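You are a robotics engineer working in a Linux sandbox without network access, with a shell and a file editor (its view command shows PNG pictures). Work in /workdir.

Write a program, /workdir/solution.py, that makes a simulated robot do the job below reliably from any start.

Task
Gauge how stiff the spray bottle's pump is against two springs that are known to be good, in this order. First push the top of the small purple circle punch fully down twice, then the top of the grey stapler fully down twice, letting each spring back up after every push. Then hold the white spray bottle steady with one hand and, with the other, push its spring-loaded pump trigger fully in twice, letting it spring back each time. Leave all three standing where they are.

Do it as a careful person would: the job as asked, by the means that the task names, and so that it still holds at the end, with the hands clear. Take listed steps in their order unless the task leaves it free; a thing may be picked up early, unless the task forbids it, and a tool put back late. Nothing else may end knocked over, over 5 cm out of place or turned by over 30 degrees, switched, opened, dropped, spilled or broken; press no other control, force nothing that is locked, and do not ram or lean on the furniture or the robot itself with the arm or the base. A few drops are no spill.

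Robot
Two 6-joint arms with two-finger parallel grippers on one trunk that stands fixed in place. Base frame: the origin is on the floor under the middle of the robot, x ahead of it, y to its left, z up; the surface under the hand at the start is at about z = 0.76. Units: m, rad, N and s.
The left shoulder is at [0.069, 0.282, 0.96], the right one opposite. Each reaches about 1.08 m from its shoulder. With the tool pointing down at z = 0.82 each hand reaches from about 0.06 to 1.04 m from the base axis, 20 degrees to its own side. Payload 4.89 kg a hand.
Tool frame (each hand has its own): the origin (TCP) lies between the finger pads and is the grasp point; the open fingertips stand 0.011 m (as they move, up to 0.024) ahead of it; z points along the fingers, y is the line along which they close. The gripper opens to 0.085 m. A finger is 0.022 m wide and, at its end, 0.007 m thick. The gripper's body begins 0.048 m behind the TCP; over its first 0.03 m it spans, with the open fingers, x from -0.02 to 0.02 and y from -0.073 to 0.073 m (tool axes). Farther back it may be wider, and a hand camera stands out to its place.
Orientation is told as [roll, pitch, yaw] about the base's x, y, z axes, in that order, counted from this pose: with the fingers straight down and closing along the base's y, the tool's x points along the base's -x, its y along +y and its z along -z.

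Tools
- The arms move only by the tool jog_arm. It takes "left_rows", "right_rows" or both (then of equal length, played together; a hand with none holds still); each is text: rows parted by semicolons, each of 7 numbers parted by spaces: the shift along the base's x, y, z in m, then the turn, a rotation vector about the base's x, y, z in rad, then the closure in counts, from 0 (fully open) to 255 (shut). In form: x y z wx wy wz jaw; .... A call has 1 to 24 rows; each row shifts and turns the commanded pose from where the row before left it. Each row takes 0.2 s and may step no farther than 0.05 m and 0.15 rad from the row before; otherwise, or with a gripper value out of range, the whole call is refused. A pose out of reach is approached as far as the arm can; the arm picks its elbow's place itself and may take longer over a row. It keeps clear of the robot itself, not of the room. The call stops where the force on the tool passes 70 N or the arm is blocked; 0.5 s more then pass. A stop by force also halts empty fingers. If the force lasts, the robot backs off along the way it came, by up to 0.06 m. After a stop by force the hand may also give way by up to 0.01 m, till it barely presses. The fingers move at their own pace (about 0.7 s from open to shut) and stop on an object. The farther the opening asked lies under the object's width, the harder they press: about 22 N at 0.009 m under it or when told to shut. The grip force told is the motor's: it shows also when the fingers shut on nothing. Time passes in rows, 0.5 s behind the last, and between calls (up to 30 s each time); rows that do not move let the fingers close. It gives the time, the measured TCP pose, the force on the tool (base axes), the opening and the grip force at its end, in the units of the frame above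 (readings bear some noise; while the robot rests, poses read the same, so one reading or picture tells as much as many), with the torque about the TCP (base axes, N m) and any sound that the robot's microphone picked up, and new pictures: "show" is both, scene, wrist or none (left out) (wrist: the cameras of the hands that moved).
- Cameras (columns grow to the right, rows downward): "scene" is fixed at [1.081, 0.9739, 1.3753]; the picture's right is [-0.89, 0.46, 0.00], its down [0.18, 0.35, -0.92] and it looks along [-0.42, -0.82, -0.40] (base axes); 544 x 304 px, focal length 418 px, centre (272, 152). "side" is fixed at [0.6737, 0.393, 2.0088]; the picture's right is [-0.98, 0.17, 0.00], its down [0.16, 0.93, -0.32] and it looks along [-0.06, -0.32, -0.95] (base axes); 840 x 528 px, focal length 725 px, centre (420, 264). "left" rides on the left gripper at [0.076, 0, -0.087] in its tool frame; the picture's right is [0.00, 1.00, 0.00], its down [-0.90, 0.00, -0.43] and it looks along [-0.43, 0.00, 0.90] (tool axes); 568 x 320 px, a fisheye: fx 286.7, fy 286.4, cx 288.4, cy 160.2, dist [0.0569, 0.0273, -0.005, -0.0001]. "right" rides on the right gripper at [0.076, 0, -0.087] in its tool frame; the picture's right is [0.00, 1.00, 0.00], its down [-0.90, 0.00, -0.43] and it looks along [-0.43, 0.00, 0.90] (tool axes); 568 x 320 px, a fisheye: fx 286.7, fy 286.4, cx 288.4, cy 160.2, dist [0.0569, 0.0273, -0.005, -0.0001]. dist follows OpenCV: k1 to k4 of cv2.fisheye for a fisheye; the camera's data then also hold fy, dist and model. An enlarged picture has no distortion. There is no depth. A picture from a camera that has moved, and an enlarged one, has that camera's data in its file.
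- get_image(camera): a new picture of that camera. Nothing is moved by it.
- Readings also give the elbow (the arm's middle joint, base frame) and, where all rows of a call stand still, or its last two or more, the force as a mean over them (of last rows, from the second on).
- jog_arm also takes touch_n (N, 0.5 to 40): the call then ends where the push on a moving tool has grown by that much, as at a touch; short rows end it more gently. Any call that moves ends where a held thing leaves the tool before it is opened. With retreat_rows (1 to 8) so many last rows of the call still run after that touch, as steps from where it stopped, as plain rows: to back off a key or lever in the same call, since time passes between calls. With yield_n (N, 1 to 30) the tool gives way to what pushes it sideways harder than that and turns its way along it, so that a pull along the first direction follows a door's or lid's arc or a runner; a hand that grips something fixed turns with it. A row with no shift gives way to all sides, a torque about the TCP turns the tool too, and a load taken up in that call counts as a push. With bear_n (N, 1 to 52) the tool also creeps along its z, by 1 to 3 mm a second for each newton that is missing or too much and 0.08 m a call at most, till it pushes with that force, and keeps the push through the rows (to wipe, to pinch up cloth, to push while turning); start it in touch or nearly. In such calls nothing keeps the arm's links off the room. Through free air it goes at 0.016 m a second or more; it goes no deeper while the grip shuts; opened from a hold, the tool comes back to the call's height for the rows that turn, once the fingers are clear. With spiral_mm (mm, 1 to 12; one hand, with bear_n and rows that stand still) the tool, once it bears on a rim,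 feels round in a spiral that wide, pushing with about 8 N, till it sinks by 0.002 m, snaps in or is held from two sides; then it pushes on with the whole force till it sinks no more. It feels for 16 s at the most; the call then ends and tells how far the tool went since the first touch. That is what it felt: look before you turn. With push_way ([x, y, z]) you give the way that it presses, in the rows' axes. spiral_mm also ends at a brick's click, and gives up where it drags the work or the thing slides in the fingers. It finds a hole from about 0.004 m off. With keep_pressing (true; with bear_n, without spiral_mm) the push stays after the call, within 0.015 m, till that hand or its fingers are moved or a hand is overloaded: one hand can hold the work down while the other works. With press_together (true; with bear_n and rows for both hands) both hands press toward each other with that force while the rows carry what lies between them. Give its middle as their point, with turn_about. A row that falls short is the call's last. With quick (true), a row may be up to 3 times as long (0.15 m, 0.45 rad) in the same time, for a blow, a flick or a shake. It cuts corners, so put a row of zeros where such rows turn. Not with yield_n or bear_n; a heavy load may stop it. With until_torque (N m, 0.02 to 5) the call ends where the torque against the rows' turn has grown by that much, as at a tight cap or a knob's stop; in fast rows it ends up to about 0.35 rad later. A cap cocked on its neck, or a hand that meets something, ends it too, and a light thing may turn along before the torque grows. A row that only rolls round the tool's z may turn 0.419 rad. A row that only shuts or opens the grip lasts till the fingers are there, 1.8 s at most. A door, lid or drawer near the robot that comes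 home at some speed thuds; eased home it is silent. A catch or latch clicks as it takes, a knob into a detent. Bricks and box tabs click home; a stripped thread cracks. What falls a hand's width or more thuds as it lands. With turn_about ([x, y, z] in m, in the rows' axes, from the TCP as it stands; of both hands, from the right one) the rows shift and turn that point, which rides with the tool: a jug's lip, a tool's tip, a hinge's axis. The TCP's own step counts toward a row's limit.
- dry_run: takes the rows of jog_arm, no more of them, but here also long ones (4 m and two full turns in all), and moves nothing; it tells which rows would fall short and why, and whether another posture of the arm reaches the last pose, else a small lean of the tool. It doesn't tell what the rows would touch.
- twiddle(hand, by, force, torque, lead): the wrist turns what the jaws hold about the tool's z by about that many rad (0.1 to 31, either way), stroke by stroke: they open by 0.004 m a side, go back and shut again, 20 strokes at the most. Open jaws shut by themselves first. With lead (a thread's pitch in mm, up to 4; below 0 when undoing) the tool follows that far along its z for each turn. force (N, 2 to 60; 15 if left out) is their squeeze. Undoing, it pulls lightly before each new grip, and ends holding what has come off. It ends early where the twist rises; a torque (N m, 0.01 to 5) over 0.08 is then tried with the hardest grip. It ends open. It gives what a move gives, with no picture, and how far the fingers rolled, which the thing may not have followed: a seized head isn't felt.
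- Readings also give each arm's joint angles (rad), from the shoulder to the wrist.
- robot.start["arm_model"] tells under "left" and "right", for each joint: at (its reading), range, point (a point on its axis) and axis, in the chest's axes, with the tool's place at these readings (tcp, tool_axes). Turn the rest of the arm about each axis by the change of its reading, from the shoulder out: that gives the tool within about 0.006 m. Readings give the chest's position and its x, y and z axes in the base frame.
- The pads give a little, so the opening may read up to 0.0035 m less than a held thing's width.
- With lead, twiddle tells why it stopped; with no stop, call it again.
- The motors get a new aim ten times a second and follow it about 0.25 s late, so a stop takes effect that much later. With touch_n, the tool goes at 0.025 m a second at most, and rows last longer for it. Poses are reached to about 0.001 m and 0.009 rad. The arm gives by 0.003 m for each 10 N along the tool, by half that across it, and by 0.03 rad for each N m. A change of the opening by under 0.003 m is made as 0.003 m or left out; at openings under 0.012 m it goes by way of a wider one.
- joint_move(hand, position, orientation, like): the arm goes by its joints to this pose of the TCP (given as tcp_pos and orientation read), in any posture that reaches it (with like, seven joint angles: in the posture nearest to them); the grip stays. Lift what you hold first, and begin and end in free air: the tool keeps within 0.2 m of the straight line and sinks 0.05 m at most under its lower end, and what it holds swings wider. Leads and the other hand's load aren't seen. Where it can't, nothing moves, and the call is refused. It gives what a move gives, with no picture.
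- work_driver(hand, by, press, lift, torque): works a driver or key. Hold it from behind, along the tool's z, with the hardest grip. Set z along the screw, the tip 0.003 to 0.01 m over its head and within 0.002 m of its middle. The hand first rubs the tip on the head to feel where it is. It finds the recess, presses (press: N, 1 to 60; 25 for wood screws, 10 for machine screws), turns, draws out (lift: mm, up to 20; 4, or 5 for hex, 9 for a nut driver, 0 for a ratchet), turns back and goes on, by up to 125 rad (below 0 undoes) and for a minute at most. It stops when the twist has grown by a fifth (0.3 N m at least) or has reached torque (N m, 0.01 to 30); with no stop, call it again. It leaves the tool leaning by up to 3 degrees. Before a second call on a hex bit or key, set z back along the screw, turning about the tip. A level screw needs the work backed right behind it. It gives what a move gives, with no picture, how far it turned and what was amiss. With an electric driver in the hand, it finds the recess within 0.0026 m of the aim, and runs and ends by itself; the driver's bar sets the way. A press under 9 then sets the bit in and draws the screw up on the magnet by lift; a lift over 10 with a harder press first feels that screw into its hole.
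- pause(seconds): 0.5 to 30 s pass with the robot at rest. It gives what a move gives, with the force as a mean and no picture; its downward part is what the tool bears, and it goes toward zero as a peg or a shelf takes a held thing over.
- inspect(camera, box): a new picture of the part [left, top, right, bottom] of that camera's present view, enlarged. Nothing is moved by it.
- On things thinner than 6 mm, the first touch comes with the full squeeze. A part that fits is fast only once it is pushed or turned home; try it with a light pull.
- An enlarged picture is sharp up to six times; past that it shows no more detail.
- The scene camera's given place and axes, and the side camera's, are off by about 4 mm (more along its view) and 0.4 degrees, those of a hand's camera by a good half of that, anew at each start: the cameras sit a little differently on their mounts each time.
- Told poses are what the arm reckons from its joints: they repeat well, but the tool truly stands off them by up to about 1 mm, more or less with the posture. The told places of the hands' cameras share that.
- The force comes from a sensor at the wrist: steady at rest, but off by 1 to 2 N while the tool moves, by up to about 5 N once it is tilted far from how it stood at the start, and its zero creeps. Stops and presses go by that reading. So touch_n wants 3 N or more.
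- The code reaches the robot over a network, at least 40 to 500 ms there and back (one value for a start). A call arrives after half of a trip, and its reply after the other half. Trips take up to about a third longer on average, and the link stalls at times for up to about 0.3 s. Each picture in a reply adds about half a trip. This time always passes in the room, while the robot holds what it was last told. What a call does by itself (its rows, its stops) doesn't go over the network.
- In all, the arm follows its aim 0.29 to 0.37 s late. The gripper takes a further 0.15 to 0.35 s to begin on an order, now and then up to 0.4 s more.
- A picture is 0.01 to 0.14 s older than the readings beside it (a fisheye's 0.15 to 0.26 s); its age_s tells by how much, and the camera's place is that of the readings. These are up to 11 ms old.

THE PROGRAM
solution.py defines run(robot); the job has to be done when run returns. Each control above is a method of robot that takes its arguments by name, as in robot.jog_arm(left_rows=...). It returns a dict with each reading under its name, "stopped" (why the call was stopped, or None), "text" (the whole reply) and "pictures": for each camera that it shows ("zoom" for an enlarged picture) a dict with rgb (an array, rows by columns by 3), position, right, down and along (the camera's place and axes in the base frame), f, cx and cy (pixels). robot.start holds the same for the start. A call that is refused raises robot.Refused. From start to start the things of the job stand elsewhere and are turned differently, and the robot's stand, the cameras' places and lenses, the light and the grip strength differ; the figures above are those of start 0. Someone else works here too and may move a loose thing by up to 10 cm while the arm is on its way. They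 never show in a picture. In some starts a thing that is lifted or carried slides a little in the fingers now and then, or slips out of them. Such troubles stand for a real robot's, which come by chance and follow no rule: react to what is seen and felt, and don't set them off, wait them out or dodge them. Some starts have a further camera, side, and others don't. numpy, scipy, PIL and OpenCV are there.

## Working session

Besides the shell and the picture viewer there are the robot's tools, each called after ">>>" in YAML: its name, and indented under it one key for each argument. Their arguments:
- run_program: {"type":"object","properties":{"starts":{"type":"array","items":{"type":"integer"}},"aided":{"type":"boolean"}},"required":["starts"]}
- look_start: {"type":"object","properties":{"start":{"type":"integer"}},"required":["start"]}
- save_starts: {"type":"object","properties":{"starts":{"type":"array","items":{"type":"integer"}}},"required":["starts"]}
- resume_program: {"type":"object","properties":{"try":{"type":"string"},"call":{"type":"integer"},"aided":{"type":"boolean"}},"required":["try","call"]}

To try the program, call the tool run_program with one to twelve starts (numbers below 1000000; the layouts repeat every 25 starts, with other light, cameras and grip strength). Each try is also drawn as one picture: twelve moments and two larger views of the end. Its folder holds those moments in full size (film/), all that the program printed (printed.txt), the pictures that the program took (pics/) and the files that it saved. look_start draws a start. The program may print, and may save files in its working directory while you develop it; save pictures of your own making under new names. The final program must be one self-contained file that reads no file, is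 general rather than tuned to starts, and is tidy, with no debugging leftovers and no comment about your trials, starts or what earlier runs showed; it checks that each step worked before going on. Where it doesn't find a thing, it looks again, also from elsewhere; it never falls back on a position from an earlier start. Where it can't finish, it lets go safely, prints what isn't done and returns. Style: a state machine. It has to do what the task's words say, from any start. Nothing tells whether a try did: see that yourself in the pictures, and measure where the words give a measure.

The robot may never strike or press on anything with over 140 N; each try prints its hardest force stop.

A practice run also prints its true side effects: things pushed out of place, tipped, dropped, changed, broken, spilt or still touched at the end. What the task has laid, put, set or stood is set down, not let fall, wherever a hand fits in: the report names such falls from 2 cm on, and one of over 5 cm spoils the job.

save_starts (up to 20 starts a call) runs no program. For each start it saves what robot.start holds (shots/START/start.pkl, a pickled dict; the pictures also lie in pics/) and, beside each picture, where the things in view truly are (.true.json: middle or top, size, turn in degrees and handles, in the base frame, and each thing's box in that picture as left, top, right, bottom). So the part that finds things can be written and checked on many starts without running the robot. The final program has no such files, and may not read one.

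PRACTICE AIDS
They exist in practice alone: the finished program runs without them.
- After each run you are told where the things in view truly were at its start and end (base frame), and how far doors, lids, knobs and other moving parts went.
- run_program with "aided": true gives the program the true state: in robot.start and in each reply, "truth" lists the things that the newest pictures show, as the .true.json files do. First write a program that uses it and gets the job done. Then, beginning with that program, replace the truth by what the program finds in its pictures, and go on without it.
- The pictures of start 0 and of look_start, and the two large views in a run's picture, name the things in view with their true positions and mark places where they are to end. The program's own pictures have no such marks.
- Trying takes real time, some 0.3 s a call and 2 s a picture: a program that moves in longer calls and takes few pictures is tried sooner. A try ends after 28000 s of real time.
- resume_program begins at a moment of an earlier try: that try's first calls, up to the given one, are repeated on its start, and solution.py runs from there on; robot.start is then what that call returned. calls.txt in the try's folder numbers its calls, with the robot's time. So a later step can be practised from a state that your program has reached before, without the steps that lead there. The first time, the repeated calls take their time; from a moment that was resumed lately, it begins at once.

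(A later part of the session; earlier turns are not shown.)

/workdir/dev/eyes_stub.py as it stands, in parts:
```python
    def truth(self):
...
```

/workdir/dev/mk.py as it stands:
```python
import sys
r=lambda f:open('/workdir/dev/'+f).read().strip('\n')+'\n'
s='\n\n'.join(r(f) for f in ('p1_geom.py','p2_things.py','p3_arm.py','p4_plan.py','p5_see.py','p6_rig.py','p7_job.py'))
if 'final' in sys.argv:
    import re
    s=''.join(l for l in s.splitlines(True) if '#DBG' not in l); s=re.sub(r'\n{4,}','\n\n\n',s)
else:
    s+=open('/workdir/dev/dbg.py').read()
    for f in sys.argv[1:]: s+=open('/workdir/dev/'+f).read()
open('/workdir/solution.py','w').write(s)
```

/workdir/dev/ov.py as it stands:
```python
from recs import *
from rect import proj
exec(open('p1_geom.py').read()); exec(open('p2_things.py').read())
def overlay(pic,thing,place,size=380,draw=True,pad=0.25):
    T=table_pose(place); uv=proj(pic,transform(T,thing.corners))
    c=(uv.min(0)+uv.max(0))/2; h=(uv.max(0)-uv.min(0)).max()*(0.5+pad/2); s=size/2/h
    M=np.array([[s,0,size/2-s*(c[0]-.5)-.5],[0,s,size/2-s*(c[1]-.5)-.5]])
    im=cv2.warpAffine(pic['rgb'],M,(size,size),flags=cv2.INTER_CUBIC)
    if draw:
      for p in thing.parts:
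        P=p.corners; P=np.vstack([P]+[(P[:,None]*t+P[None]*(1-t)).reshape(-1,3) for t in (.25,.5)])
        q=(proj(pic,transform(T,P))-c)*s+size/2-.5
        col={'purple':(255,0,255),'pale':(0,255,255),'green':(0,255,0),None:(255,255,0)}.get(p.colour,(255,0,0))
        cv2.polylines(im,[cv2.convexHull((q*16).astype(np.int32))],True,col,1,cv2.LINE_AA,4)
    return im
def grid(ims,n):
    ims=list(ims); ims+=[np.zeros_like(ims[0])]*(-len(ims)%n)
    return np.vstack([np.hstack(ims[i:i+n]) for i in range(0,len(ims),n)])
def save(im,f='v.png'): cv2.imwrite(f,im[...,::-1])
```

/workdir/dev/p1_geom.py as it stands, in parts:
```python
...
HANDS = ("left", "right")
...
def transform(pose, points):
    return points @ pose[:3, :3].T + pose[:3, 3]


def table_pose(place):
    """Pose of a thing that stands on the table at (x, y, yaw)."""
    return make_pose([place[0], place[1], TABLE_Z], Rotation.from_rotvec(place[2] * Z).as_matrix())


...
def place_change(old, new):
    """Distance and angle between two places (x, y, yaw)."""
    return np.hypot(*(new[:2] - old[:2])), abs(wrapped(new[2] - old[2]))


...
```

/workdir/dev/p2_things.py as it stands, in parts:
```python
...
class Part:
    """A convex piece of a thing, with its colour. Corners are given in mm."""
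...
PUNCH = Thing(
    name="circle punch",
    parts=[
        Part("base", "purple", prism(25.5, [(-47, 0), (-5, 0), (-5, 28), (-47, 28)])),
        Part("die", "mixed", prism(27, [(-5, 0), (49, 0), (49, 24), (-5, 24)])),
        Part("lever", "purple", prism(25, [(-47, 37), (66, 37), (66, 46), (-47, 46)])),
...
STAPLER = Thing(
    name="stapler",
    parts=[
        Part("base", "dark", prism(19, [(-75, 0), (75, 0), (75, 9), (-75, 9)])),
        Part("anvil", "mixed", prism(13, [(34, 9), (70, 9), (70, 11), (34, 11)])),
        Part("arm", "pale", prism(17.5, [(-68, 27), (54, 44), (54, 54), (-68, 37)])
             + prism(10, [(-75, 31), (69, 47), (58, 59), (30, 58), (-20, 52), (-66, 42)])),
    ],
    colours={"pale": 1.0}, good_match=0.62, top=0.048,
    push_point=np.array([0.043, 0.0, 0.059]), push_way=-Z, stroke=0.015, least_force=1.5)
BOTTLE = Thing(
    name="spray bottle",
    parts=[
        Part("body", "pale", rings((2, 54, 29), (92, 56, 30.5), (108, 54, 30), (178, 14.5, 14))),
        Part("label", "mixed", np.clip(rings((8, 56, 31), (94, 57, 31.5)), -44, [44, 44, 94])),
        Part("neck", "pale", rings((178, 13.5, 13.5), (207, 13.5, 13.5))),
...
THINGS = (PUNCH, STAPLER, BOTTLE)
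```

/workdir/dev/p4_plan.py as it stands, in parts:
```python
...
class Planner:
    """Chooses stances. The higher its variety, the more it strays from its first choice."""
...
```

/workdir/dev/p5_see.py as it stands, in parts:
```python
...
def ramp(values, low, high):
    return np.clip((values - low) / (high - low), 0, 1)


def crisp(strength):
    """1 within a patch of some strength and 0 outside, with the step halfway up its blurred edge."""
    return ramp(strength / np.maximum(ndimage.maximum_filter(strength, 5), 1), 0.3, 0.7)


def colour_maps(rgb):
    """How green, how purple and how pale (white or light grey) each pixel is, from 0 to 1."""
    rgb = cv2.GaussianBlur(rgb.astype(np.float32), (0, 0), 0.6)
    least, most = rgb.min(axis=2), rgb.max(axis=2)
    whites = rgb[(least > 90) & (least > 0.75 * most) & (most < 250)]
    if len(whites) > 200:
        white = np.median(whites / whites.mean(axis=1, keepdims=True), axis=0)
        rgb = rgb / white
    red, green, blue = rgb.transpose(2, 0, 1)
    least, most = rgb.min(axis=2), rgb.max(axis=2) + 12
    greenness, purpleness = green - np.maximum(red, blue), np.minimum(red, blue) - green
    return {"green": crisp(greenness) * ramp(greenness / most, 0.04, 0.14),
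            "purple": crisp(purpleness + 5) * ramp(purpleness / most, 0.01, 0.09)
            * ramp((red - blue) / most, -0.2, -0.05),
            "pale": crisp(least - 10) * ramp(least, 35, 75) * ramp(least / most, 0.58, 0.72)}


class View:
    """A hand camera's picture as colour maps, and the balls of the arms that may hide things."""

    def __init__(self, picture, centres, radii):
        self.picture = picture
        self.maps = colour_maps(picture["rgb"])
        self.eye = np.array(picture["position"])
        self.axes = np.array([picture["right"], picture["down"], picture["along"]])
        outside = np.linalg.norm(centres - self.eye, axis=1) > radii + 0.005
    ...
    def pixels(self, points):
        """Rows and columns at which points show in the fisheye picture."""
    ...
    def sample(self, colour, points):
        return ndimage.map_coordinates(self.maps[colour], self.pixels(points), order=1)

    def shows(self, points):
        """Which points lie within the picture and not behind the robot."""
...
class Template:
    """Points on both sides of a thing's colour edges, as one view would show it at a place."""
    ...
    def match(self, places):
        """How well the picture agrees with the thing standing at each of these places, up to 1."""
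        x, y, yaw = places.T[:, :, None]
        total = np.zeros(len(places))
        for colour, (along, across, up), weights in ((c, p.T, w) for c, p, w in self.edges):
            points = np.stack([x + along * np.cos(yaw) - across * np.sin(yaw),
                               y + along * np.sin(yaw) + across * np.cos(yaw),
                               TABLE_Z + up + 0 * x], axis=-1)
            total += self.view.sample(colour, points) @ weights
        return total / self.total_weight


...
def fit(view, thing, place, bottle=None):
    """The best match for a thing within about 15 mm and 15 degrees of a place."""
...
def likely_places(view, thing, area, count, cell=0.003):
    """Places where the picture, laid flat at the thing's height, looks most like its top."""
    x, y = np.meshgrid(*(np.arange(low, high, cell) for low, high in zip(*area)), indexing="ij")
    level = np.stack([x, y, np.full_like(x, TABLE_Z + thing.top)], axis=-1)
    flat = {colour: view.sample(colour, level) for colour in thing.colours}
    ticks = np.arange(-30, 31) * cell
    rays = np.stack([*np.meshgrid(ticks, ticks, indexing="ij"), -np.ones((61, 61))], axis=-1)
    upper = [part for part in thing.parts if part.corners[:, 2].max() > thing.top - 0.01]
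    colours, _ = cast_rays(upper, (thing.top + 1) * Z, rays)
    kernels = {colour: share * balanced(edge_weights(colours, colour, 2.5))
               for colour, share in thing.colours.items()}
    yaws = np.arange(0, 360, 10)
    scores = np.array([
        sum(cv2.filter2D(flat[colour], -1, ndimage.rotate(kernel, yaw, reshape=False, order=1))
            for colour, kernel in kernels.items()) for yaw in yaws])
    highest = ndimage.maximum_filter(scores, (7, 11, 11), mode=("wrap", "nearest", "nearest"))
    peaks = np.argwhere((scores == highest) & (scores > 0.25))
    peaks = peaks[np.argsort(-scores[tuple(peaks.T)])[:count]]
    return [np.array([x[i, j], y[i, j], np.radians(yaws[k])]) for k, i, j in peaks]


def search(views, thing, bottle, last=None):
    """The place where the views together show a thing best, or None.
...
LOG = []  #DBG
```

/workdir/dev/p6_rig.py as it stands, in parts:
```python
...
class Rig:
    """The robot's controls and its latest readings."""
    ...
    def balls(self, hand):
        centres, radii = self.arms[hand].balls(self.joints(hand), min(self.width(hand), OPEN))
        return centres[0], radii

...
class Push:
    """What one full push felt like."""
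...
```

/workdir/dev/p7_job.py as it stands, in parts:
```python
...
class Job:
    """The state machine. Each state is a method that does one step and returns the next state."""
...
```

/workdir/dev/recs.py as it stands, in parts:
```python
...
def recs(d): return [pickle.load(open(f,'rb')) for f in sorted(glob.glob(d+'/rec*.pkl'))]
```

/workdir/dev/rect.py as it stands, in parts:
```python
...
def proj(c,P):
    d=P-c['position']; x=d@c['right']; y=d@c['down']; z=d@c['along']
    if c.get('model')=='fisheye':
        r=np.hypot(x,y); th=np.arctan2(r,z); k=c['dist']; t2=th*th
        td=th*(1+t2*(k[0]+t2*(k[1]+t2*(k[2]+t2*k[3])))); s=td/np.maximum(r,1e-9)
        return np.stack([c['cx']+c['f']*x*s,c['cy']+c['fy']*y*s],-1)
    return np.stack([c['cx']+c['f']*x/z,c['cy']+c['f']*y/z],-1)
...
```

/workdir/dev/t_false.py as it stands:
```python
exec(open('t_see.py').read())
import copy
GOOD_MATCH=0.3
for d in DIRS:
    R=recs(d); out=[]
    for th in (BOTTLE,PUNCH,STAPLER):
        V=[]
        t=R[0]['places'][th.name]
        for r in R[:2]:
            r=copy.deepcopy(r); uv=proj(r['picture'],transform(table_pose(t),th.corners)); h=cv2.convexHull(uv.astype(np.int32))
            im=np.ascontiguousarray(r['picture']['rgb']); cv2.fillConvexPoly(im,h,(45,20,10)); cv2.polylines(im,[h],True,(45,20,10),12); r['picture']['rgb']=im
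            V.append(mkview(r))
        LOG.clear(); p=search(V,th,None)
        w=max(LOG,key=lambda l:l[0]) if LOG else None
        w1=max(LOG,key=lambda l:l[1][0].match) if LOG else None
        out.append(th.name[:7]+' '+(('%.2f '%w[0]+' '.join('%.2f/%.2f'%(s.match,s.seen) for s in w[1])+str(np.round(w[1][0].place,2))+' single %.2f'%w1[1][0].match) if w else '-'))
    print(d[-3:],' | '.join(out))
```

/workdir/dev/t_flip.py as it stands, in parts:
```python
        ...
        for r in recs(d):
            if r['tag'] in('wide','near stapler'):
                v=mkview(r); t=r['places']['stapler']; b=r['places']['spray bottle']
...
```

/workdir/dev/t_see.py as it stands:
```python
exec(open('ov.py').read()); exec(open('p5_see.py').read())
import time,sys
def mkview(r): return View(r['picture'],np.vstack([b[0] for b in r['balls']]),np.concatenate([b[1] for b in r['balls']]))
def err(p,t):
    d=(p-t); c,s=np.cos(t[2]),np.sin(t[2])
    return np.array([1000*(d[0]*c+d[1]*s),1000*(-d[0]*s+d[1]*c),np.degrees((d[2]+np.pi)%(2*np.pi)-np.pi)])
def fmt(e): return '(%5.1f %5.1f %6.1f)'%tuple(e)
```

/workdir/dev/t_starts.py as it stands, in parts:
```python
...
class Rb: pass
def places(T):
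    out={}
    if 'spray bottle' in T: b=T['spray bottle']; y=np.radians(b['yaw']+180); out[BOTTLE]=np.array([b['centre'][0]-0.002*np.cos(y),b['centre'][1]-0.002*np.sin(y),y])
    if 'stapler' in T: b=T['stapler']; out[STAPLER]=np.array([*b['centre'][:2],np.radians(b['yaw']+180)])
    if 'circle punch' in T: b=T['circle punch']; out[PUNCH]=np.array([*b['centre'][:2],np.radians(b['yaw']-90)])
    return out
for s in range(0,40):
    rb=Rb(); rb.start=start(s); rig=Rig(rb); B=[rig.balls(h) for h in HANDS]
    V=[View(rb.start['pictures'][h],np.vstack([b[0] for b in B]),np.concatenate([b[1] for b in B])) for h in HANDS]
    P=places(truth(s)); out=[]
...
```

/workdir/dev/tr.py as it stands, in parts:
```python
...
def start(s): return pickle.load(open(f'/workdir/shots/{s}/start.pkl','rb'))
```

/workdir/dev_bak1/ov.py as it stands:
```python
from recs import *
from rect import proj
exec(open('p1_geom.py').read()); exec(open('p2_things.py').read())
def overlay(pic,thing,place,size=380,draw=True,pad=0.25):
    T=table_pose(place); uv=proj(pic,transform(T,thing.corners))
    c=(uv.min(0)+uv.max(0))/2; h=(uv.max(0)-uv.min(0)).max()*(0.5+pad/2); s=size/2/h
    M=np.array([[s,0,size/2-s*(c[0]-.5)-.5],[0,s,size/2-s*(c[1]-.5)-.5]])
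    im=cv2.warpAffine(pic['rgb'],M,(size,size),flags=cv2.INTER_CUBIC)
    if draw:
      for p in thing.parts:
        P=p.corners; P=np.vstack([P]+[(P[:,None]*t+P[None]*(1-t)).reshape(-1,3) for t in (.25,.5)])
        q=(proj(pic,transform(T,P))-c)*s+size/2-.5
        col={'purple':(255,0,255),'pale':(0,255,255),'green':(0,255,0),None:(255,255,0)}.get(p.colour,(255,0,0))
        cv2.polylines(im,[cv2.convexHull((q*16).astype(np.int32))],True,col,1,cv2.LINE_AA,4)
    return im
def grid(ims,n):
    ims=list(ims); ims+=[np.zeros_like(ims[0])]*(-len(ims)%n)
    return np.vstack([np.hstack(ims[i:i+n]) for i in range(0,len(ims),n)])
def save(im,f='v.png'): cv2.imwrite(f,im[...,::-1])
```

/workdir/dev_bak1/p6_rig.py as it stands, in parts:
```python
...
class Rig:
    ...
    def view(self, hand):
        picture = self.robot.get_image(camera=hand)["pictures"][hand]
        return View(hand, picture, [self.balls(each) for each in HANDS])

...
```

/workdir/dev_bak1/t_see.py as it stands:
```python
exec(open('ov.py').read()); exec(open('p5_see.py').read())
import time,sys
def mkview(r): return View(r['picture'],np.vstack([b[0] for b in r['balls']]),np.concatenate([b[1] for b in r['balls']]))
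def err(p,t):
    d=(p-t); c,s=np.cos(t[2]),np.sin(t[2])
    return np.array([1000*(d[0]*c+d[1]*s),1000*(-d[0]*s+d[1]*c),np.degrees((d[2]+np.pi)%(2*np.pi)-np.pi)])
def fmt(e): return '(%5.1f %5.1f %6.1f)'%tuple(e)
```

```bash
cd /workdir/runs; for d in 009_start200 009_start210; do echo $d; grep -vE "^(depth|force|!)" $d/log.txt | cut -c1-170; done; grep -h '^!' 009*/log.txt | sort | uniq -c | sort -rn | head
```

```text
009_start200
STATE lift_hands 0.0
STATE survey 4.0
SEE 1 find spray bottle 0.7370 -0.1290 159.8 0.68/1.00 0.62/0.93 rank 0.59
SEE 1 find circle punch 0.7077 -0.0040 -179.9 0.81/1.00 0.83/1.00 rank 0.74
SEE 1 find stapler 0.7100 0.1970 89.6 0.82/1.00 0.83/1.00 rank 0.75 next 0.61
STATE choose_step 7.8
STATE push_punch 7.8
top left hd   0 pit 90 q=[ 0.42  0.78  1.34  2.11  1.57 -0.36] c0.08
SEE 2 again spray bottle 0.7370 -0.1294 159.4 0.79/0.26 0.61/0.93 rank 0.60
SEE 2 again circle punch 0.7048 -0.0044 179.6 0.83/1.00 0.83/1.00 rank 0.85 next 0.40
SEE 3 again spray bottle 0.7370 -0.1294 159.4 0.00/0.12 0.63/0.93 rank 0.61
SEE 3 again circle punch 0.7052 -0.0034 -180.0 0.89/0.93 0.82/0.94 rank 0.87
SEE 4 again spray bottle 0.7370 -0.1294 159.4 0.00/0.00 0.62/0.93 rank 0.61
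SEE 4 again circle punch 0.7052 -0.0030 -179.6 0.82/0.63 0.78/0.42 rank 0.72
STATE choose_step 102.2
STATE push_stapler 102.2
top left hd   0 pit 90 q=[0.07 0.62 1.59 2.21 1.57 0.06] c0.00
SEE 5 again spray bottle 0.7370 -0.1290 160.2 0.00/0.20 0.62/0.93 rank 0.61
SEE 5 again stapler 0.7086 0.1979 89.6 0.78/1.00 0.83/1.00 rank 0.83 next 0.55
SEE 6 again spray bottle 0.7370 -0.1290 160.2 0.00/0.01 0.62/0.93 rank 0.61
SEE 6 again stapler 0.7096 0.1978 90.0 0.79/1.00 0.83/1.00 rank 0.84 next 0.61
SEE 7 again spray bottle 0.7370 -0.1290 160.2 0.00/0.00 0.62/0.93 rank 0.61
SEE 7 again stapler 0.7105 0.1996 89.4 0.73/0.86 0.84/0.90 rank 0.80 next 0.58
STATE choose_step 186.3
STATE hold_bottle 186.3
hold right hd   0 pit 90 q=[0.22 0.61 1.09 1.7  1.57 0.57] c0.06 push left hd 180 pit 18 q=[0.61 0.8  1.64 3.69 1.82 0.08] c0.02
SEE 8 again spray bottle 0.7345 -0.1286 160.5 0.74/1.00 0.78/1.00 rank 0.79 next 0.20
SEE 9 again spray bottle 0.7350 -0.1291 159.5 0.74/1.00 0.76/1.00 rank 0.79 next 0.20
SEE 10 again spray bottle 0.7345 -0.1301 158.3 0.74/0.98 0.72/1.00 rank 0.76 next 0.20
grip 0.0241 26.0 [-0.37 -0.82  1.31]
STATE push_trigger 208.5
holder made [-4.2  2.6  0. ] drift [-0.9  0.5 -0.5  5.8 16.   0. ]
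holder made [-3.3  3.   0. ] drift [-1.   0.7  0.   2.6  4.4 -4. ]
STATE let_go 290.0
STATE choose_step 298.6
STATE final_check 298.6
SEE 11 find spray bottle 0.7384 -0.1270 159.3 0.69/1.00 0.62/0.93 rank 0.60
SEE 11 find circle punch 0.7096 -0.0045 -180.0 0.81/1.00 0.81/1.00 rank 0.73
SEE 11 find stapler 0.7105 0.1956 89.4 0.82/1.00 0.82/1.00 rank 0.75 next 0.61
009_start210
STATE lift_hands 0.0
STATE survey 3.9
SEE 1 find spray bottle 0.6106 -0.1271 87.0 0.71/1.00 0.74/1.00 rank 0.66
SEE 1 find circle punch 0.7050 -0.0020 179.9 0.79/1.00 0.78/0.53 rank 0.68
SEE 1 find stapler 0.7069 0.1986 90.0 0.80/1.00 0.82/1.00 rank 0.74 next 0.64
STATE choose_step 8.0
STATE push_punch 8.0
top left hd   0 pit 78 q=[ 0.4   0.85  1.14  1.81  1.49 -1.19] c0.46
SEE 2 again spray bottle 0.6106 -0.1271 87.0 0.65/0.37 0.74/1.00 rank 0.72
SEE 2 again circle punch 0.7024 -0.0010 -180.0 0.84/1.00 0.79/0.53 rank 0.82
SEE 3 again spray bottle 0.6106 -0.1266 86.9 0.00/0.14 0.74/1.00 rank 0.72
SEE 3 again circle punch 0.7018 -0.0006 -179.6 0.87/1.00 0.79/0.53 rank 0.84
SEE 4 again spray bottle 0.6110 -0.1265 87.4 0.00/0.11 0.74/1.00 rank 0.72
SEE 4 again circle punch 0.7022 -0.0007 -179.1 0.83/0.77 0.79/0.39 rank 0.76
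STATE choose_step 111.6
STATE push_stapler 111.6
top left hd   0 pit 90 q=[0.07 0.62 1.6  2.22 1.57 0.07] c0.00
SEE 5 again spray bottle 0.6110 -0.1271 86.9 0.00/0.17 0.74/1.00 rank 0.71
SEE 5 again stapler 0.7063 0.1982 90.0 0.78/1.00 0.81/1.00 rank 0.82 next 0.56
SEE 6 again spray bottle 0.6106 -0.1271 86.6 0.00/0.00 0.74/1.00 rank 0.72
SEE 6 again stapler 0.7077 0.1972 90.0 0.82/1.00 0.80/1.00 rank 0.84 next 0.59
SEE 7 again spray bottle 0.6106 -0.1271 86.6 0.00/0.00 0.74/1.00 rank 0.72
SEE 7 again stapler 0.7088 0.1981 89.9 0.75/0.86 0.81/0.91 rank 0.80
STATE choose_step 201.4
STATE hold_bottle 201.4
hold right hd   0 pit 75 q=[ 0.15  0.24  1.65  1.95  1.31 -1.36] c0.06 push left hd-158 pit 24 q=[ 0.29  0.6   1.9   3.43  0.74 -0.51] c0.16
SEE 8 again spray bottle 0.6136 -0.1272 87.9 0.80/0.92 0.88/1.00 rank 0.86
SEE 9 again spray bottle 0.6140 -0.1258 87.9 0.80/0.92 0.82/0.99 rank 0.84
SEE 10 again spray bottle 0.6135 -0.1302 88.2 0.80/0.92 0.78/0.93 rank 0.81
grip 0.0239 36.7 [-0.7   0.56  0.85]
STATE push_trigger 225.1
holder made [-0.7  3.8  0. ] drift [-0.5  1.  -0.3  5.  -0.2  2. ]
holder made [-0.4  4.1  0. ] drift [ 0.2  1.2 -0.1  6.  -0.2  1. ]
STATE let_go 315.5
STATE choose_step 324.4
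STATE final_check 324.4
SEE 11 find spray bottle 0.6124 -0.1280 86.9 0.73/1.00 0.72/1.00 rank 0.66
SEE 11 find circle punch 0.7058 -0.0027 179.9 0.80/1.00 0.78/0.55 rank 0.69
SEE 11 find stapler 0.7075 0.1963 89.6 0.80/1.00 0.80/1.00 rank 0.73 next 0.64
     16 ! jog_arm heard: click
      6 ! jog_arm heard: thud
```

View /workdir/runs/009_start210/film.png

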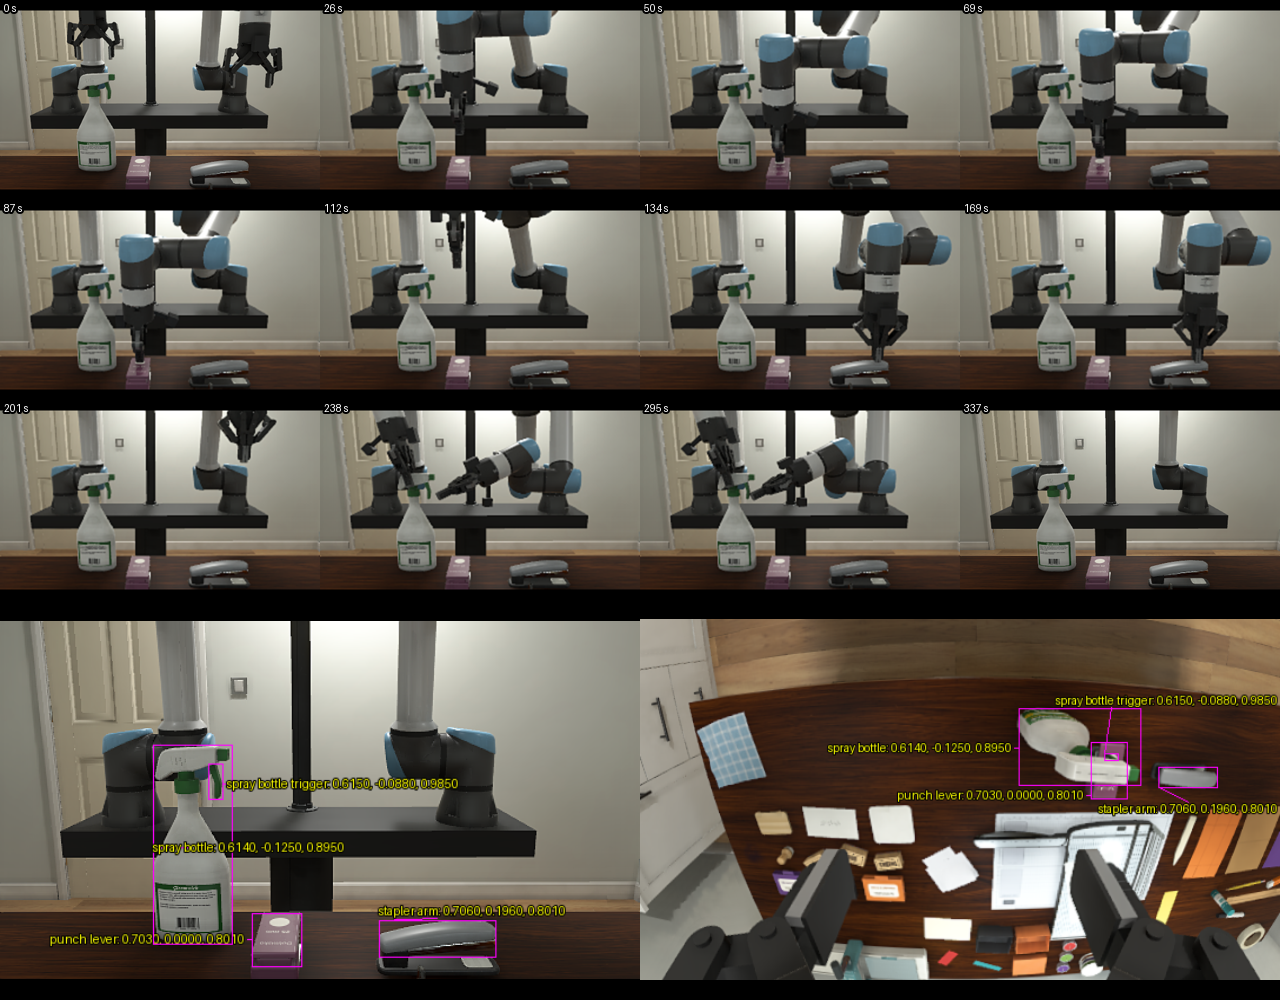

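```bash
cd /workdir/dev; cat > t_moved.py <<'E'
exec(open('t_see.py').read())
rng=np.random.default_rng(int(sys.argv[1])); by={t.name:t for t in THINGS}
from collections import Counter
C=Counter()
for d in sorted(glob.glob('/workdir/runs/009_*'))[int(sys.argv[1])::2]:
    for k,th in ((2,PUNCH),(3,PUNCH),(4,PUNCH),(5,STAPLER),(6,STAPLER),(7,STAPLER),(8,BOTTLE),(9,BOTTLE),(10,BOTTLE)):
        L=pickle.load(open(d+'/look%02d.pkl'%k,'rb')); V=[View(**v) for v in L['views']]
        t=pickle.load(open(d+'/look%02d.pkl'%((k-2)//3*3+4),'rb'))['places'][th.name]; b=None if th is BOTTLE else L['places']['spray bottle']
        for i in range(8):
            r=rng.choice([.02,.03,.05,.07,.1]); a=t[2]+rng.choice([0,np.pi,rng.uniform(0,6.3),rng.uniform(0,6.3)])
            last=t+[r*np.cos(a),r*np.sin(a),rng.choice([0,rng.uniform(-.6,.6)])]
            p=search(V,th,b,last)
            if p is None: res='none'
            elif np.abs(err(p,t)).max()<6: res='right'
            else:
                s,u=place_change(last,p); res='wrong-flagged' if s>.018 or u>.15 else 'WRONG'; print(d[-3:],k,th.name,res,fmt(err(last,t)),fmt(err(p,t)))
            C[th.name,(k-2)%3,res]+=1
print(sorted(C.items()))
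E
export OMP_NUM_THREADS=1 OPENBLAS_NUM_THREADS=1; python3 t_moved.py 0 > o1.txt & python3 t_moved.py 1; wait; cat o1.txt
```

```text
[(('circle punch', 0, 'right'), 16), (('circle punch', 1, 'right'), 16), (('circle punch', 2, 'right'), 16), (('spray bottle', 0, 'right'), 16), (('spray bottle', 1, 'right'), 16), (('spray bottle', 2, 'right'), 16), (('stapler', 0, 'right'), 16), (('stapler', 1, 'right'), 16), (('stapler', 2, 'right'), 16)]
[(('circle punch', 0, 'right'), 16), (('circle punch', 1, 'right'), 16), (('circle punch', 2, 'right'), 16), (('spray bottle', 0, 'right'), 16), (('spray bottle', 1, 'right'), 16), (('spray bottle', 2, 'right'), 16), (('stapler', 0, 'right'), 16), (('stapler', 1, 'right'), 16), (('stapler', 2, 'right'), 16)]
```

```bash
cd /workdir/dev; cat > force_carry.py <<'E'
_init=Job.__init__
def init(s,r):
    _init(s,r)
    for t in (PUNCH,STAPLER): s.pushes[t]=[Push(0,0,0)]*2
Job.__init__=init
_pump=Planner.pumping; _first=[]
def pump(s,place):
    if not _first: _first.append(place)
    if place_change(_first[0],place)[0]<0.07: return None
    return _pump(s,place)
Planner.pumping=pump
E
python3 mk.py force_carry.py
```

```text
(no output)
```

>>> run_program:
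  starts: [4,15]
  aided: true

```text
start 4: the program ran to its end; ended at 213 s after 123 calls; force stops 0; side effects: none; picture: runs/010_start4/film.png
truly, at the start (base frame, m): punch lever middle [0.702, -0.05, 0.801], turned to -0.0 degrees (shut 0.0, open 8.0); stapler arm middle [0.705, 0.148, 0.801], turned to -0.0 degrees (shut 0.0, open 9.0); spray bottle middle [0.609, -0.523, 0.895], turned 17.0 degrees; spray bottle trigger middle [0.573, -0.533, 0.985], turned to -0.0 degrees (shut 0.0, open 20.0); stapler middle [0.705, 0.15, 0.776], turned -90.0 degrees; circle punch middle [0.705, -0.05, 0.775], turned -90.0 degrees; pulpboard coaster middle [0.835, -0.49, 0.761], turned -88.0 degrees; swing-out ruler middle [0.869, -0.212, 0.773], turned to 0.0 degrees (shut 88.0, open 0.0); rubber stamp middle [0.922, -0.505, 0.773], turned -81.0 degrees; bone folder middle [0.893, 0.222, 0.763], turned -4.0 degrees; paper offcut middle [0.955, -0.371, 0.76], its own corners [[0.891, -0.366, 0.76], [0.929, -0.43, 0.76], [1.019, -0.376, 0.76], [0.981, -0.312, 0.76]], 100% lying open; note card middle [0.832, -0.635, 0.76], its own corners [[0.797, -0.57, 0.76], [0.79, -0.697, 0.76], [0.867, -0.701, 0.76], [0.873, -0.574, 0.76]], 100% lying open; folded paper slip middle [0.967, -0.351, 0.769], its own corners [[0.924, -0.332, 0.762], [0.959, -0.398, 0.762], [0.961, -0.397, 0.763], [0.926, -0.331, 0.763]], 52% lying open; folded scrap paper middle [0.963, -0.362, 0.763], its own corners [[0.904, -0.339, 0.76], [0.956, -0.425, 0.76], [0.956, -0.425, 0.761], [0.905, -0.339, 0.761]], 51% lying open; rubber stamp middle [0.907, -0.588, 0.773], turned -111.0 degrees
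truly, at the end (base frame, m): punch lever middle [0.702, -0.05, 0.801], turned to -0.0 degrees (shut 0.0, open 8.0); stapler arm middle [0.705, 0.148, 0.801], turned to -0.0 degrees (shut 0.0, open 9.0); spray bottle middle [0.607, -0.521, 0.895], turned 18.0 degrees; spray bottle trigger middle [0.572, -0.533, 0.985], turned to -0.0 degrees (shut 0.0, open 20.0)
truly, parts that move: punch lever turns from 0 (shut) to 8 (open) degrees: -0 at the start, -0 to -0 on the way, -0 at the end; stapler arm turns from 0 (shut) to 9 (open) degrees: -0 at the start, -0 to -0 on the way, -0 at the end; spray bottle trigger turns from 0 (shut) to 20 (open) degrees: -0 at the start, -0 to 20 on the way, -0 at the end; swing-out ruler turns from 88 (shut) to 0 (open) degrees: 0 at the start, 0 to 0 on the way, 0 at the end
circle punch: 2 full pushes of 0 mm, 0.0 N when fully in, 0.00 N/mm
stapler: 2 full pushes of 0 mm, 0.0 N when fully in, 0.00 N/mm
spray bottle: 2 full pushes of 11 mm, 11.8 N when fully in, 0.40 N/mm

start 15: the program ran to its end; ended at 204 s after 120 calls; force stops 0; side effects: none; picture: runs/010_start15/film.png
truly, at the start (base frame, m): punch lever middle [0.652, -0.05, 0.801], turned to -0.0 degrees (shut 0.0, open 8.0); stapler arm middle [0.655, 0.148, 0.801], turned to -0.0 degrees (shut 0.0, open 9.0); spray bottle middle [0.555, -0.489, 0.895], turned -135.0 degrees; spray bottle trigger middle [0.58, -0.463, 0.985], turned to -0.0 degrees (shut 0.0, open 20.0); stapler middle [0.655, 0.15, 0.776], turned -90.0 degrees; punch ram middle [0.629, -0.05, 0.785], slid to -0.0 (shut 0.0, open 0.011); circle punch middle [0.655, -0.05, 0.775], turned -90.0 degrees; bone folder middle [0.843, 0.222, 0.763], turned -4.0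 degrees
truly, at the end (base frame, m): punch lever middle [0.652, -0.05, 0.801], turned to -0.0 degrees (shut 0.0, open 8.0); stapler arm middle [0.655, 0.148, 0.801], turned to -0.0 degrees (shut 0.0, open 9.0); spray bottle middle [0.555, -0.49, 0.895], turned -134.0 degrees; spray bottle trigger middle [0.58, -0.463, 0.985], turned to -0.0 degrees (shut 0.0, open 20.0)
truly, parts that move: punch lever turns from 0 (shut) to 8 (open) degrees: -0 at the start, -0 to -0 on the way, -0 at the end; stapler arm turns from 0 (shut) to 9 (open) degrees: -0 at the start, -0 to -0 on the way, -0 at the end; spray bottle trigger turns from 0 (shut) to 20 (open) degrees: -0 at the start, -0 to 20 on the way, -0 at the end; punch ram slides from 0 (shut) to 11 (open) mm: -0 at the start, -0 to -0 on the way, -0 at the end; swing-out ruler turns from 88 (shut) to 0 (open) degrees: 0 at the start, 0 to 0 on the way, 0 at the end
circle punch: 2 full pushes of 0 mm, 0.0 N when fully in, 0.00 N/mm
stapler: 2 full pushes of 0 mm, 0.0 N when fully in, 0.00 N/mm
spray bottle: 2 full pushes of 11 mm, 11.6 N when fully in, 0.39 N/mm
```

```bash
cd /workdir/runs; grep -vE "^(depth|force|!)" 010_start4/log.txt | grep -v "SEE.*\(punch\|stapler\)" | cut -c1-150
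```

```text
STATE lift_hands 0.0
STATE survey 3.5
SEE 1 find spray bottle 0.6084 -0.5240 -161.1 0.00/0.08 0.74/1.00 rank 0.62
STATE choose_step 7.1
STATE hold_bottle 7.1
STATE fetch_bottle 7.1
SEE 2 again spray bottle 0.6093 -0.5244 -163.2 0.00/0.05 0.89/1.00 rank 0.84 next 0.40
SEE 3 again spray bottle 0.6089 -0.5239 -162.6 0.00/0.07 0.95/1.00 rank 0.89 next 0.38
SEE 4 again spray bottle 0.6095 -0.5240 -163.7 0.00/0.06 0.88/1.00 rank 0.83 next 0.50
grip 0.0239 44.0 [-0.54  0.76  1.45]
STATE survey 47.8
SEE 5 find spray bottle 0.6261 -0.4410 148.0 0.88/0.20 0.71/1.00 rank 0.59
STATE choose_step 51.1
STATE hold_bottle 51.1
hold right hd   0 pit 75 q=[-0.31  0.33  1.46  1.54  1.51  0.24] c0.00 push left hd 180 pit 18 q=[0.97 1.14 0.92 3.29 1.96 0.13] c0.02
SEE 6 again spray bottle 0.6260 -0.4396 147.3 0.00/0.20 0.86/1.00 rank 0.81 next 0.38
SEE 7 again spray bottle 0.6260 -0.4395 147.4 0.88/0.20 0.93/1.00 rank 0.87
SEE 8 again spray bottle 0.6264 -0.4395 147.0 0.00/0.20 0.87/1.00 rank 0.83 next 0.50
grip 0.0239 43.8 [0.8  0.   0.35]
STATE push_trigger 72.5
holder made [-2.8  3.6  0. ] drift [-0.8  1.2 -0.3  9.7  8.  -3. ]
holder made [-2.7  2.7  0. ] drift [-0.9  0.4 -0.2  1.1  5.3 -0.5]
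STATE let_go 154.8
STATE choose_step 163.3
STATE put_bottle_back 163.3
SEE 9 again spray bottle 0.6255 -0.4409 147.5 0.00/0.03 0.87/1.00 rank 0.83
SEE 10 again spray bottle 0.6254 -0.4405 147.4 0.00/0.03 0.93/1.00 rank 0.87 next 0.40
SEE 11 again spray bottle 0.6255 -0.4410 147.3 0.00/0.03 0.86/1.00 rank 0.82 next 0.44
grip 0.0239 43.4 [1.08 0.48 1.86]
STATE choose_step 204.2
STATE final_check 204.2
SEE 12 find spray bottle 0.6076 -0.5230 -160.9 0.00/0.07 0.74/1.00 rank 0.62
```

```bash
cd /workdir/dev; cat > allviews.py <<'E'
src=open('t_starts.py').read(); exec(src[:src.index('for s in range')])
def stapler_views():
    for d in DIRS:
        for r in recs(d):
            if r['tag'] in('wide','near stapler'): yield d[-3:]+r['tag'][0]+r['hand'][0],mkview(r),r['places']['stapler'],r['places']['spray bottle']
    for d in sorted(glob.glob('/workdir/runs/009_*')):
        t=pickle.load(open(d+'/look07.pkl','rb'))['places']
        for k in (1,5,6,7):
            L=pickle.load(open(d+'/look%02d.pkl'%k,'rb'))
            for i,v in enumerate(L['views'][:1+(k==1)]): yield d[-3:]+'k%d'%k+'lr'[i],View(**v),t['stapler'],t['spray bottle']
    for s in range(40):
        rb=Rb(); rb.start=start(s); rig=Rig(rb); B=[rig.balls(h) for h in HANDS]; P=places(truth(s))
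        for h in HANDS: yield 's%d'%s+h[0],View(rb.start['pictures'][h],np.vstack([b[0] for b in B]),np.concatenate([b[1] for b in B])),P[STAPLER],P.get(BOTTLE)
E
python3 - <<'E'
exec(open('allviews.py').read())
rows=[]
for n,v,t,b in stapler_views():
    s=fit(v,STAPLER,t,b)
    if s.seen<.7: continue
    T=Template(v,STAPLER,s.place,.003,b); c,p,w=T.edges[0]
    least=cv2.GaussianBlur(v.picture['rgb'].astype(np.float32),(0,0),.6).min(2); 
    val=ndimage.map_coordinates(least,v.pixels(transform(table_pose(s.place),p[w>0])),order=1)
    white=np.percentile(least,98)
    sheet=np.array([[t[0]+.112,t[1]+dy,.76] for dy in np.linspace(-.25,0,30)]); ok=v.shows(sheet)
    sv=np.median(ndimage.map_coordinates(least,v.pixels(sheet[ok]),order=1)) if ok.sum()>3 else np.nan
    rows.append((n,np.median(val),np.percentile(val,85),white,sv))
A=np.array([r[1:] for r in rows]); print(len(A))
q=[0,5,25,50,75,95,100]
for name,x in (('median',A[:,0]),('p85',A[:,1]),('white',A[:,2]),('sheet',A[:,3]),('med/white',A[:,0]/A[:,2]),('p85/white',A[:,1]/A[:,2]),('sheet/white',A[:,3]/A[:,2]),('p85/sheet',A[:,1]/A[:,3])): print(name,np.round(np.nanpercentile(x,q),2))
for r in sorted(rows,key=lambda r:-r[2]/r[3])[:10]: print(r[0],np.round(r[1:]))
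E
```

```text
111
median [ 88.34 102.91 115.66 123.9  132.1  154.02 179.44]
p85 [109.23 120.96 134.03 142.41 154.21 178.1  203.46]
white [185.62 207.63 223.02 234.39 245.56 254.34 254.8 ]
sheet [158.42 170.71 187.17 201.61 218.14 241.67 254.28]
med/white [0.41 0.46 0.5  0.54 0.58 0.63 0.7 ]
p85/white [0.5  0.54 0.59 0.62 0.65 0.72 0.8 ]
sheet/white [0.7  0.76 0.81 0.87 0.93 0.98 1.  ]
p85/sheet [0.61 0.63 0.68 0.72 0.75 0.79 0.86]
s10r [159. 203. 254. 254.]
s10l [152. 197. 255. 254.]
s26l [179. 192. 255. 253.]
s37r [172. 186. 250. 242.]
s34l [157. 179. 241. 236.]
s32l [140. 185. 255. 239.]
s38l [153. 175. 244. 222.]
s16r [132. 159. 223. 220.]
s12l [155. 166. 234. 223.]
s39l [121. 159. 228. 221.]
```

```bash
cd /workdir/dev; python3 - <<'E'
s=open('p5_see.py').read()
a=s.index('def colour_maps'); b=s.index('class View')
s=s[:a]+'''def colour_maps(rgb):
    """For each colour, one or more maps of how far each pixel has it, from 0 to 1.

    Pale is white or light grey. A grey thing shows as pale against wood, even in glare,
    and as a dimmer pale against paper.
    """
    rgb = cv2.GaussianBlur(rgb.astype(np.float32), (0, 0), 0.6)
    least, most = rgb.min(axis=2), rgb.max(axis=2)
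    whites = rgb[(least > 90) & (least > 0.75 * most) & (most < 250)]
    if len(whites) > 200:
        rgb = rgb / np.median(whites / whites.mean(axis=1, keepdims=True), axis=0)
    red, green, blue = rgb.transpose(2, 0, 1)
    least, most = rgb.min(axis=2), rgb.max(axis=2) + 12
    greenness, purpleness = green - np.maximum(red, blue), np.minimum(red, blue) - green
    pale = crisp(least - 10) * ramp(least, 35, 75) * ramp(least / most, 0.58, 0.72)
    return {"green": [crisp(greenness) * ramp(greenness / most, 0.04, 0.14)],
            "purple": [crisp(purpleness + 5) * ramp(purpleness / most, 0.01, 0.09)
                       * ramp((red - blue) / most, -0.2, -0.05)],
            "pale": [pale],
            "grey": [pale, pale * ramp(least / max(np.percentile(least, 98), 1), 0.76, 0.64)]}


'''+s[b:]
s=s.replace('''        return ndimage.map_coordinates(self.maps[colour], self.pixels(points), order=1)
''','''        """The values at these points in each of a colour's maps."""
        pixels = self.pixels(points)
        return np.array([ndimage.map_coordinates(each, pixels, order=1) for each in self.maps[colour]])
''')
s=s.replace("total += self.view.sample(colour, points) @ weights","total += (self.view.sample(colour, points) @ weights).max(axis=0)")
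s=s.replace('''    scores = np.array([
        sum(cv2.filter2D(flat[colour], -1, ndimage.rotate(kernel, yaw, reshape=False, order=1))
            for colour, kernel in kernels.items()) for yaw in yaws])
''','''    scores = np.zeros((len(yaws), *x.shape), np.float32)
    for (score, yaw), (colour, kernel) in product(zip(scores, yaws), kernels.items()):
        turned = ndimage.rotate(kernel, yaw, reshape=False, order=1)
        score += np.max([cv2.filter2D(each, -1, turned) for each in flat[colour]], axis=0)
''')
open('p5_see.py','w').write(s)
s=open('p2_things.py').read()
s=s.replace('Part("arm", "pale"','Part("arm", "grey"').replace('colours={"pale": 1.0}','colours={"grey": 1.0}')
open('p2_things.py','w').write(s)
E
cat > t_paste.py <<'E'
exec(open('t_see.py').read())
import copy
def pasted(r,th,t,new):
    r=copy.deepcopy(r); pic=r['picture']; im=np.ascontiguousarray(pic['rgb']); src=im.copy()
    P=lambda pl,pts:proj(pic,transform(table_pose(pl),pts)).astype(np.float32)
    m=np.zeros(im.shape[:2],np.uint8)
    for part in th.parts: cv2.fillConvexPoly(m,cv2.convexHull(P(t,part.corners).round().astype(np.int32)),255)
    m=cv2.dilate(m,np.ones((3,3))); im[cv2.dilate(m,np.ones((9,9)))>0]=(45,20,10)
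    top=th.parts[2].corners; M=cv2.estimateAffine2D(P(t,top),P(new,top),ransacReprojThreshold=20)[0]
    keep=((src.min(2)>0.55*src.max(2))|(src[...,2]>src[...,1]))&(m>0)
    w=cv2.warpAffine(keep.astype(np.float32),M,im.shape[1::-1])[...,None]
    pic['rgb']=(im*(1-w)+w*cv2.warpAffine(src,M,im.shape[1::-1])).astype(np.uint8); return r
ims=[]
for d in DIRS:
    R=recs(d); t=R[0]['places']['stapler']; out=[]
    for dx,dy in ((.07,0),(.085,-.05),(.1,0),(.07,.07),(0,-.09)):
        new=t+[dx,dy,0]; rs=[pasted(r,STAPLER,t,new) for r in R[:2]]; V=[mkview(r) for r in rs]
        LOG.clear(); p=search(V,STAPLER,R[0]['places']['spray bottle']); at=[fit(v,STAPLER,new).match for v in V]
        out.append(('None' if p is None else '%3.0f'%np.abs(err(p,new)).max())+' %.2f/%.2f'%tuple(at))
        if d==DIRS[2]: ims.append(rs[0]['picture']['rgb'][40:220,130:400])
    print(d[-3:],' | '.join(out))
save(np.hstack(ims))
E
sed -i 's/^GOOD_MATCH=0.3/for th in THINGS: th.good_match=0.3/' t_false.py
export OMP_NUM_THREADS=1 OPENBLAS_NUM_THREADS=1; python3 t_false.py | cut -d'|' -f3 > o1.txt & python3 t_paste.py; wait; cat o1.txt
```

```text
rt4   1 0.68/0.74 | None 0.64/0.69 | None 0.63/0.71 |   2 0.72/0.81 |   1 0.76/0.78
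102   7 0.68/0.71 | None 0.61/0.61 |  10 0.57/0.67 |   8 0.68/0.81 |   8 0.60/0.78
112   1 0.68/0.76 |   4 0.59/0.63 |   3 0.60/0.71 |   1 0.72/0.84 |   2 0.66/0.80
114   1 0.63/0.75 |   3 0.66/0.71 | None 0.55/0.72 |   1 0.73/0.83 |   2 0.77/0.82
119   2 0.73/0.73 |   7 0.59/0.68 |   8 0.60/0.70 |   3 0.75/0.82 |   1 0.77/0.78
121   2 0.71/0.75 |   4 0.64/0.68 |   3 0.62/0.71 |   2 0.72/0.82 |   3 0.71/0.81
122   1 0.69/0.72 | None 0.58/0.64 | None 0.56/0.69 |   1 0.73/0.83 |   2 0.71/0.82
t15   1 0.72/0.75 |   1 0.67/0.69 |   2 0.65/0.73 |   0 0.73/0.83 |   1 0.70/0.80
t16   1 0.64/0.69 |   2 0.52/0.62 |   1 0.55/0.67 |   3 0.66/0.82 |   3 0.72/0.80
 stapler 0.38 0.38/1.00 0.38/1.00[ 0.88  0.21 -0.12] single 0.38
 stapler 0.48 0.00/0.00 0.48/1.00[ 0.59 -0.72  0.27] single 0.54
 stapler 0.34 0.34/1.00 0.34/1.00[ 0.78  0.26 -0.14] single 0.51
 stapler 0.39 0.37/1.00 0.40/1.00[0.86 0.3  3.06] single 0.64
 stapler 0.53 0.00/0.00 0.53/0.79[ 0.4  -0.81  3.04] single 0.37
 stapler 0.36 0.37/1.00 0.36/1.00[ 0.88  0.25 -0.13] single 0.37
 stapler 0.48 0.54/1.00 0.42/1.00[ 0.72 -0.12  1.52] single 0.54
 stapler 0.43 0.56/1.00 0.30/1.00[ 0.76 -0.17  1.52] single 0.56
 stapler 0.50 0.00/0.00 0.50/1.00[ 0.58 -0.73  0.27] single 0.51
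```

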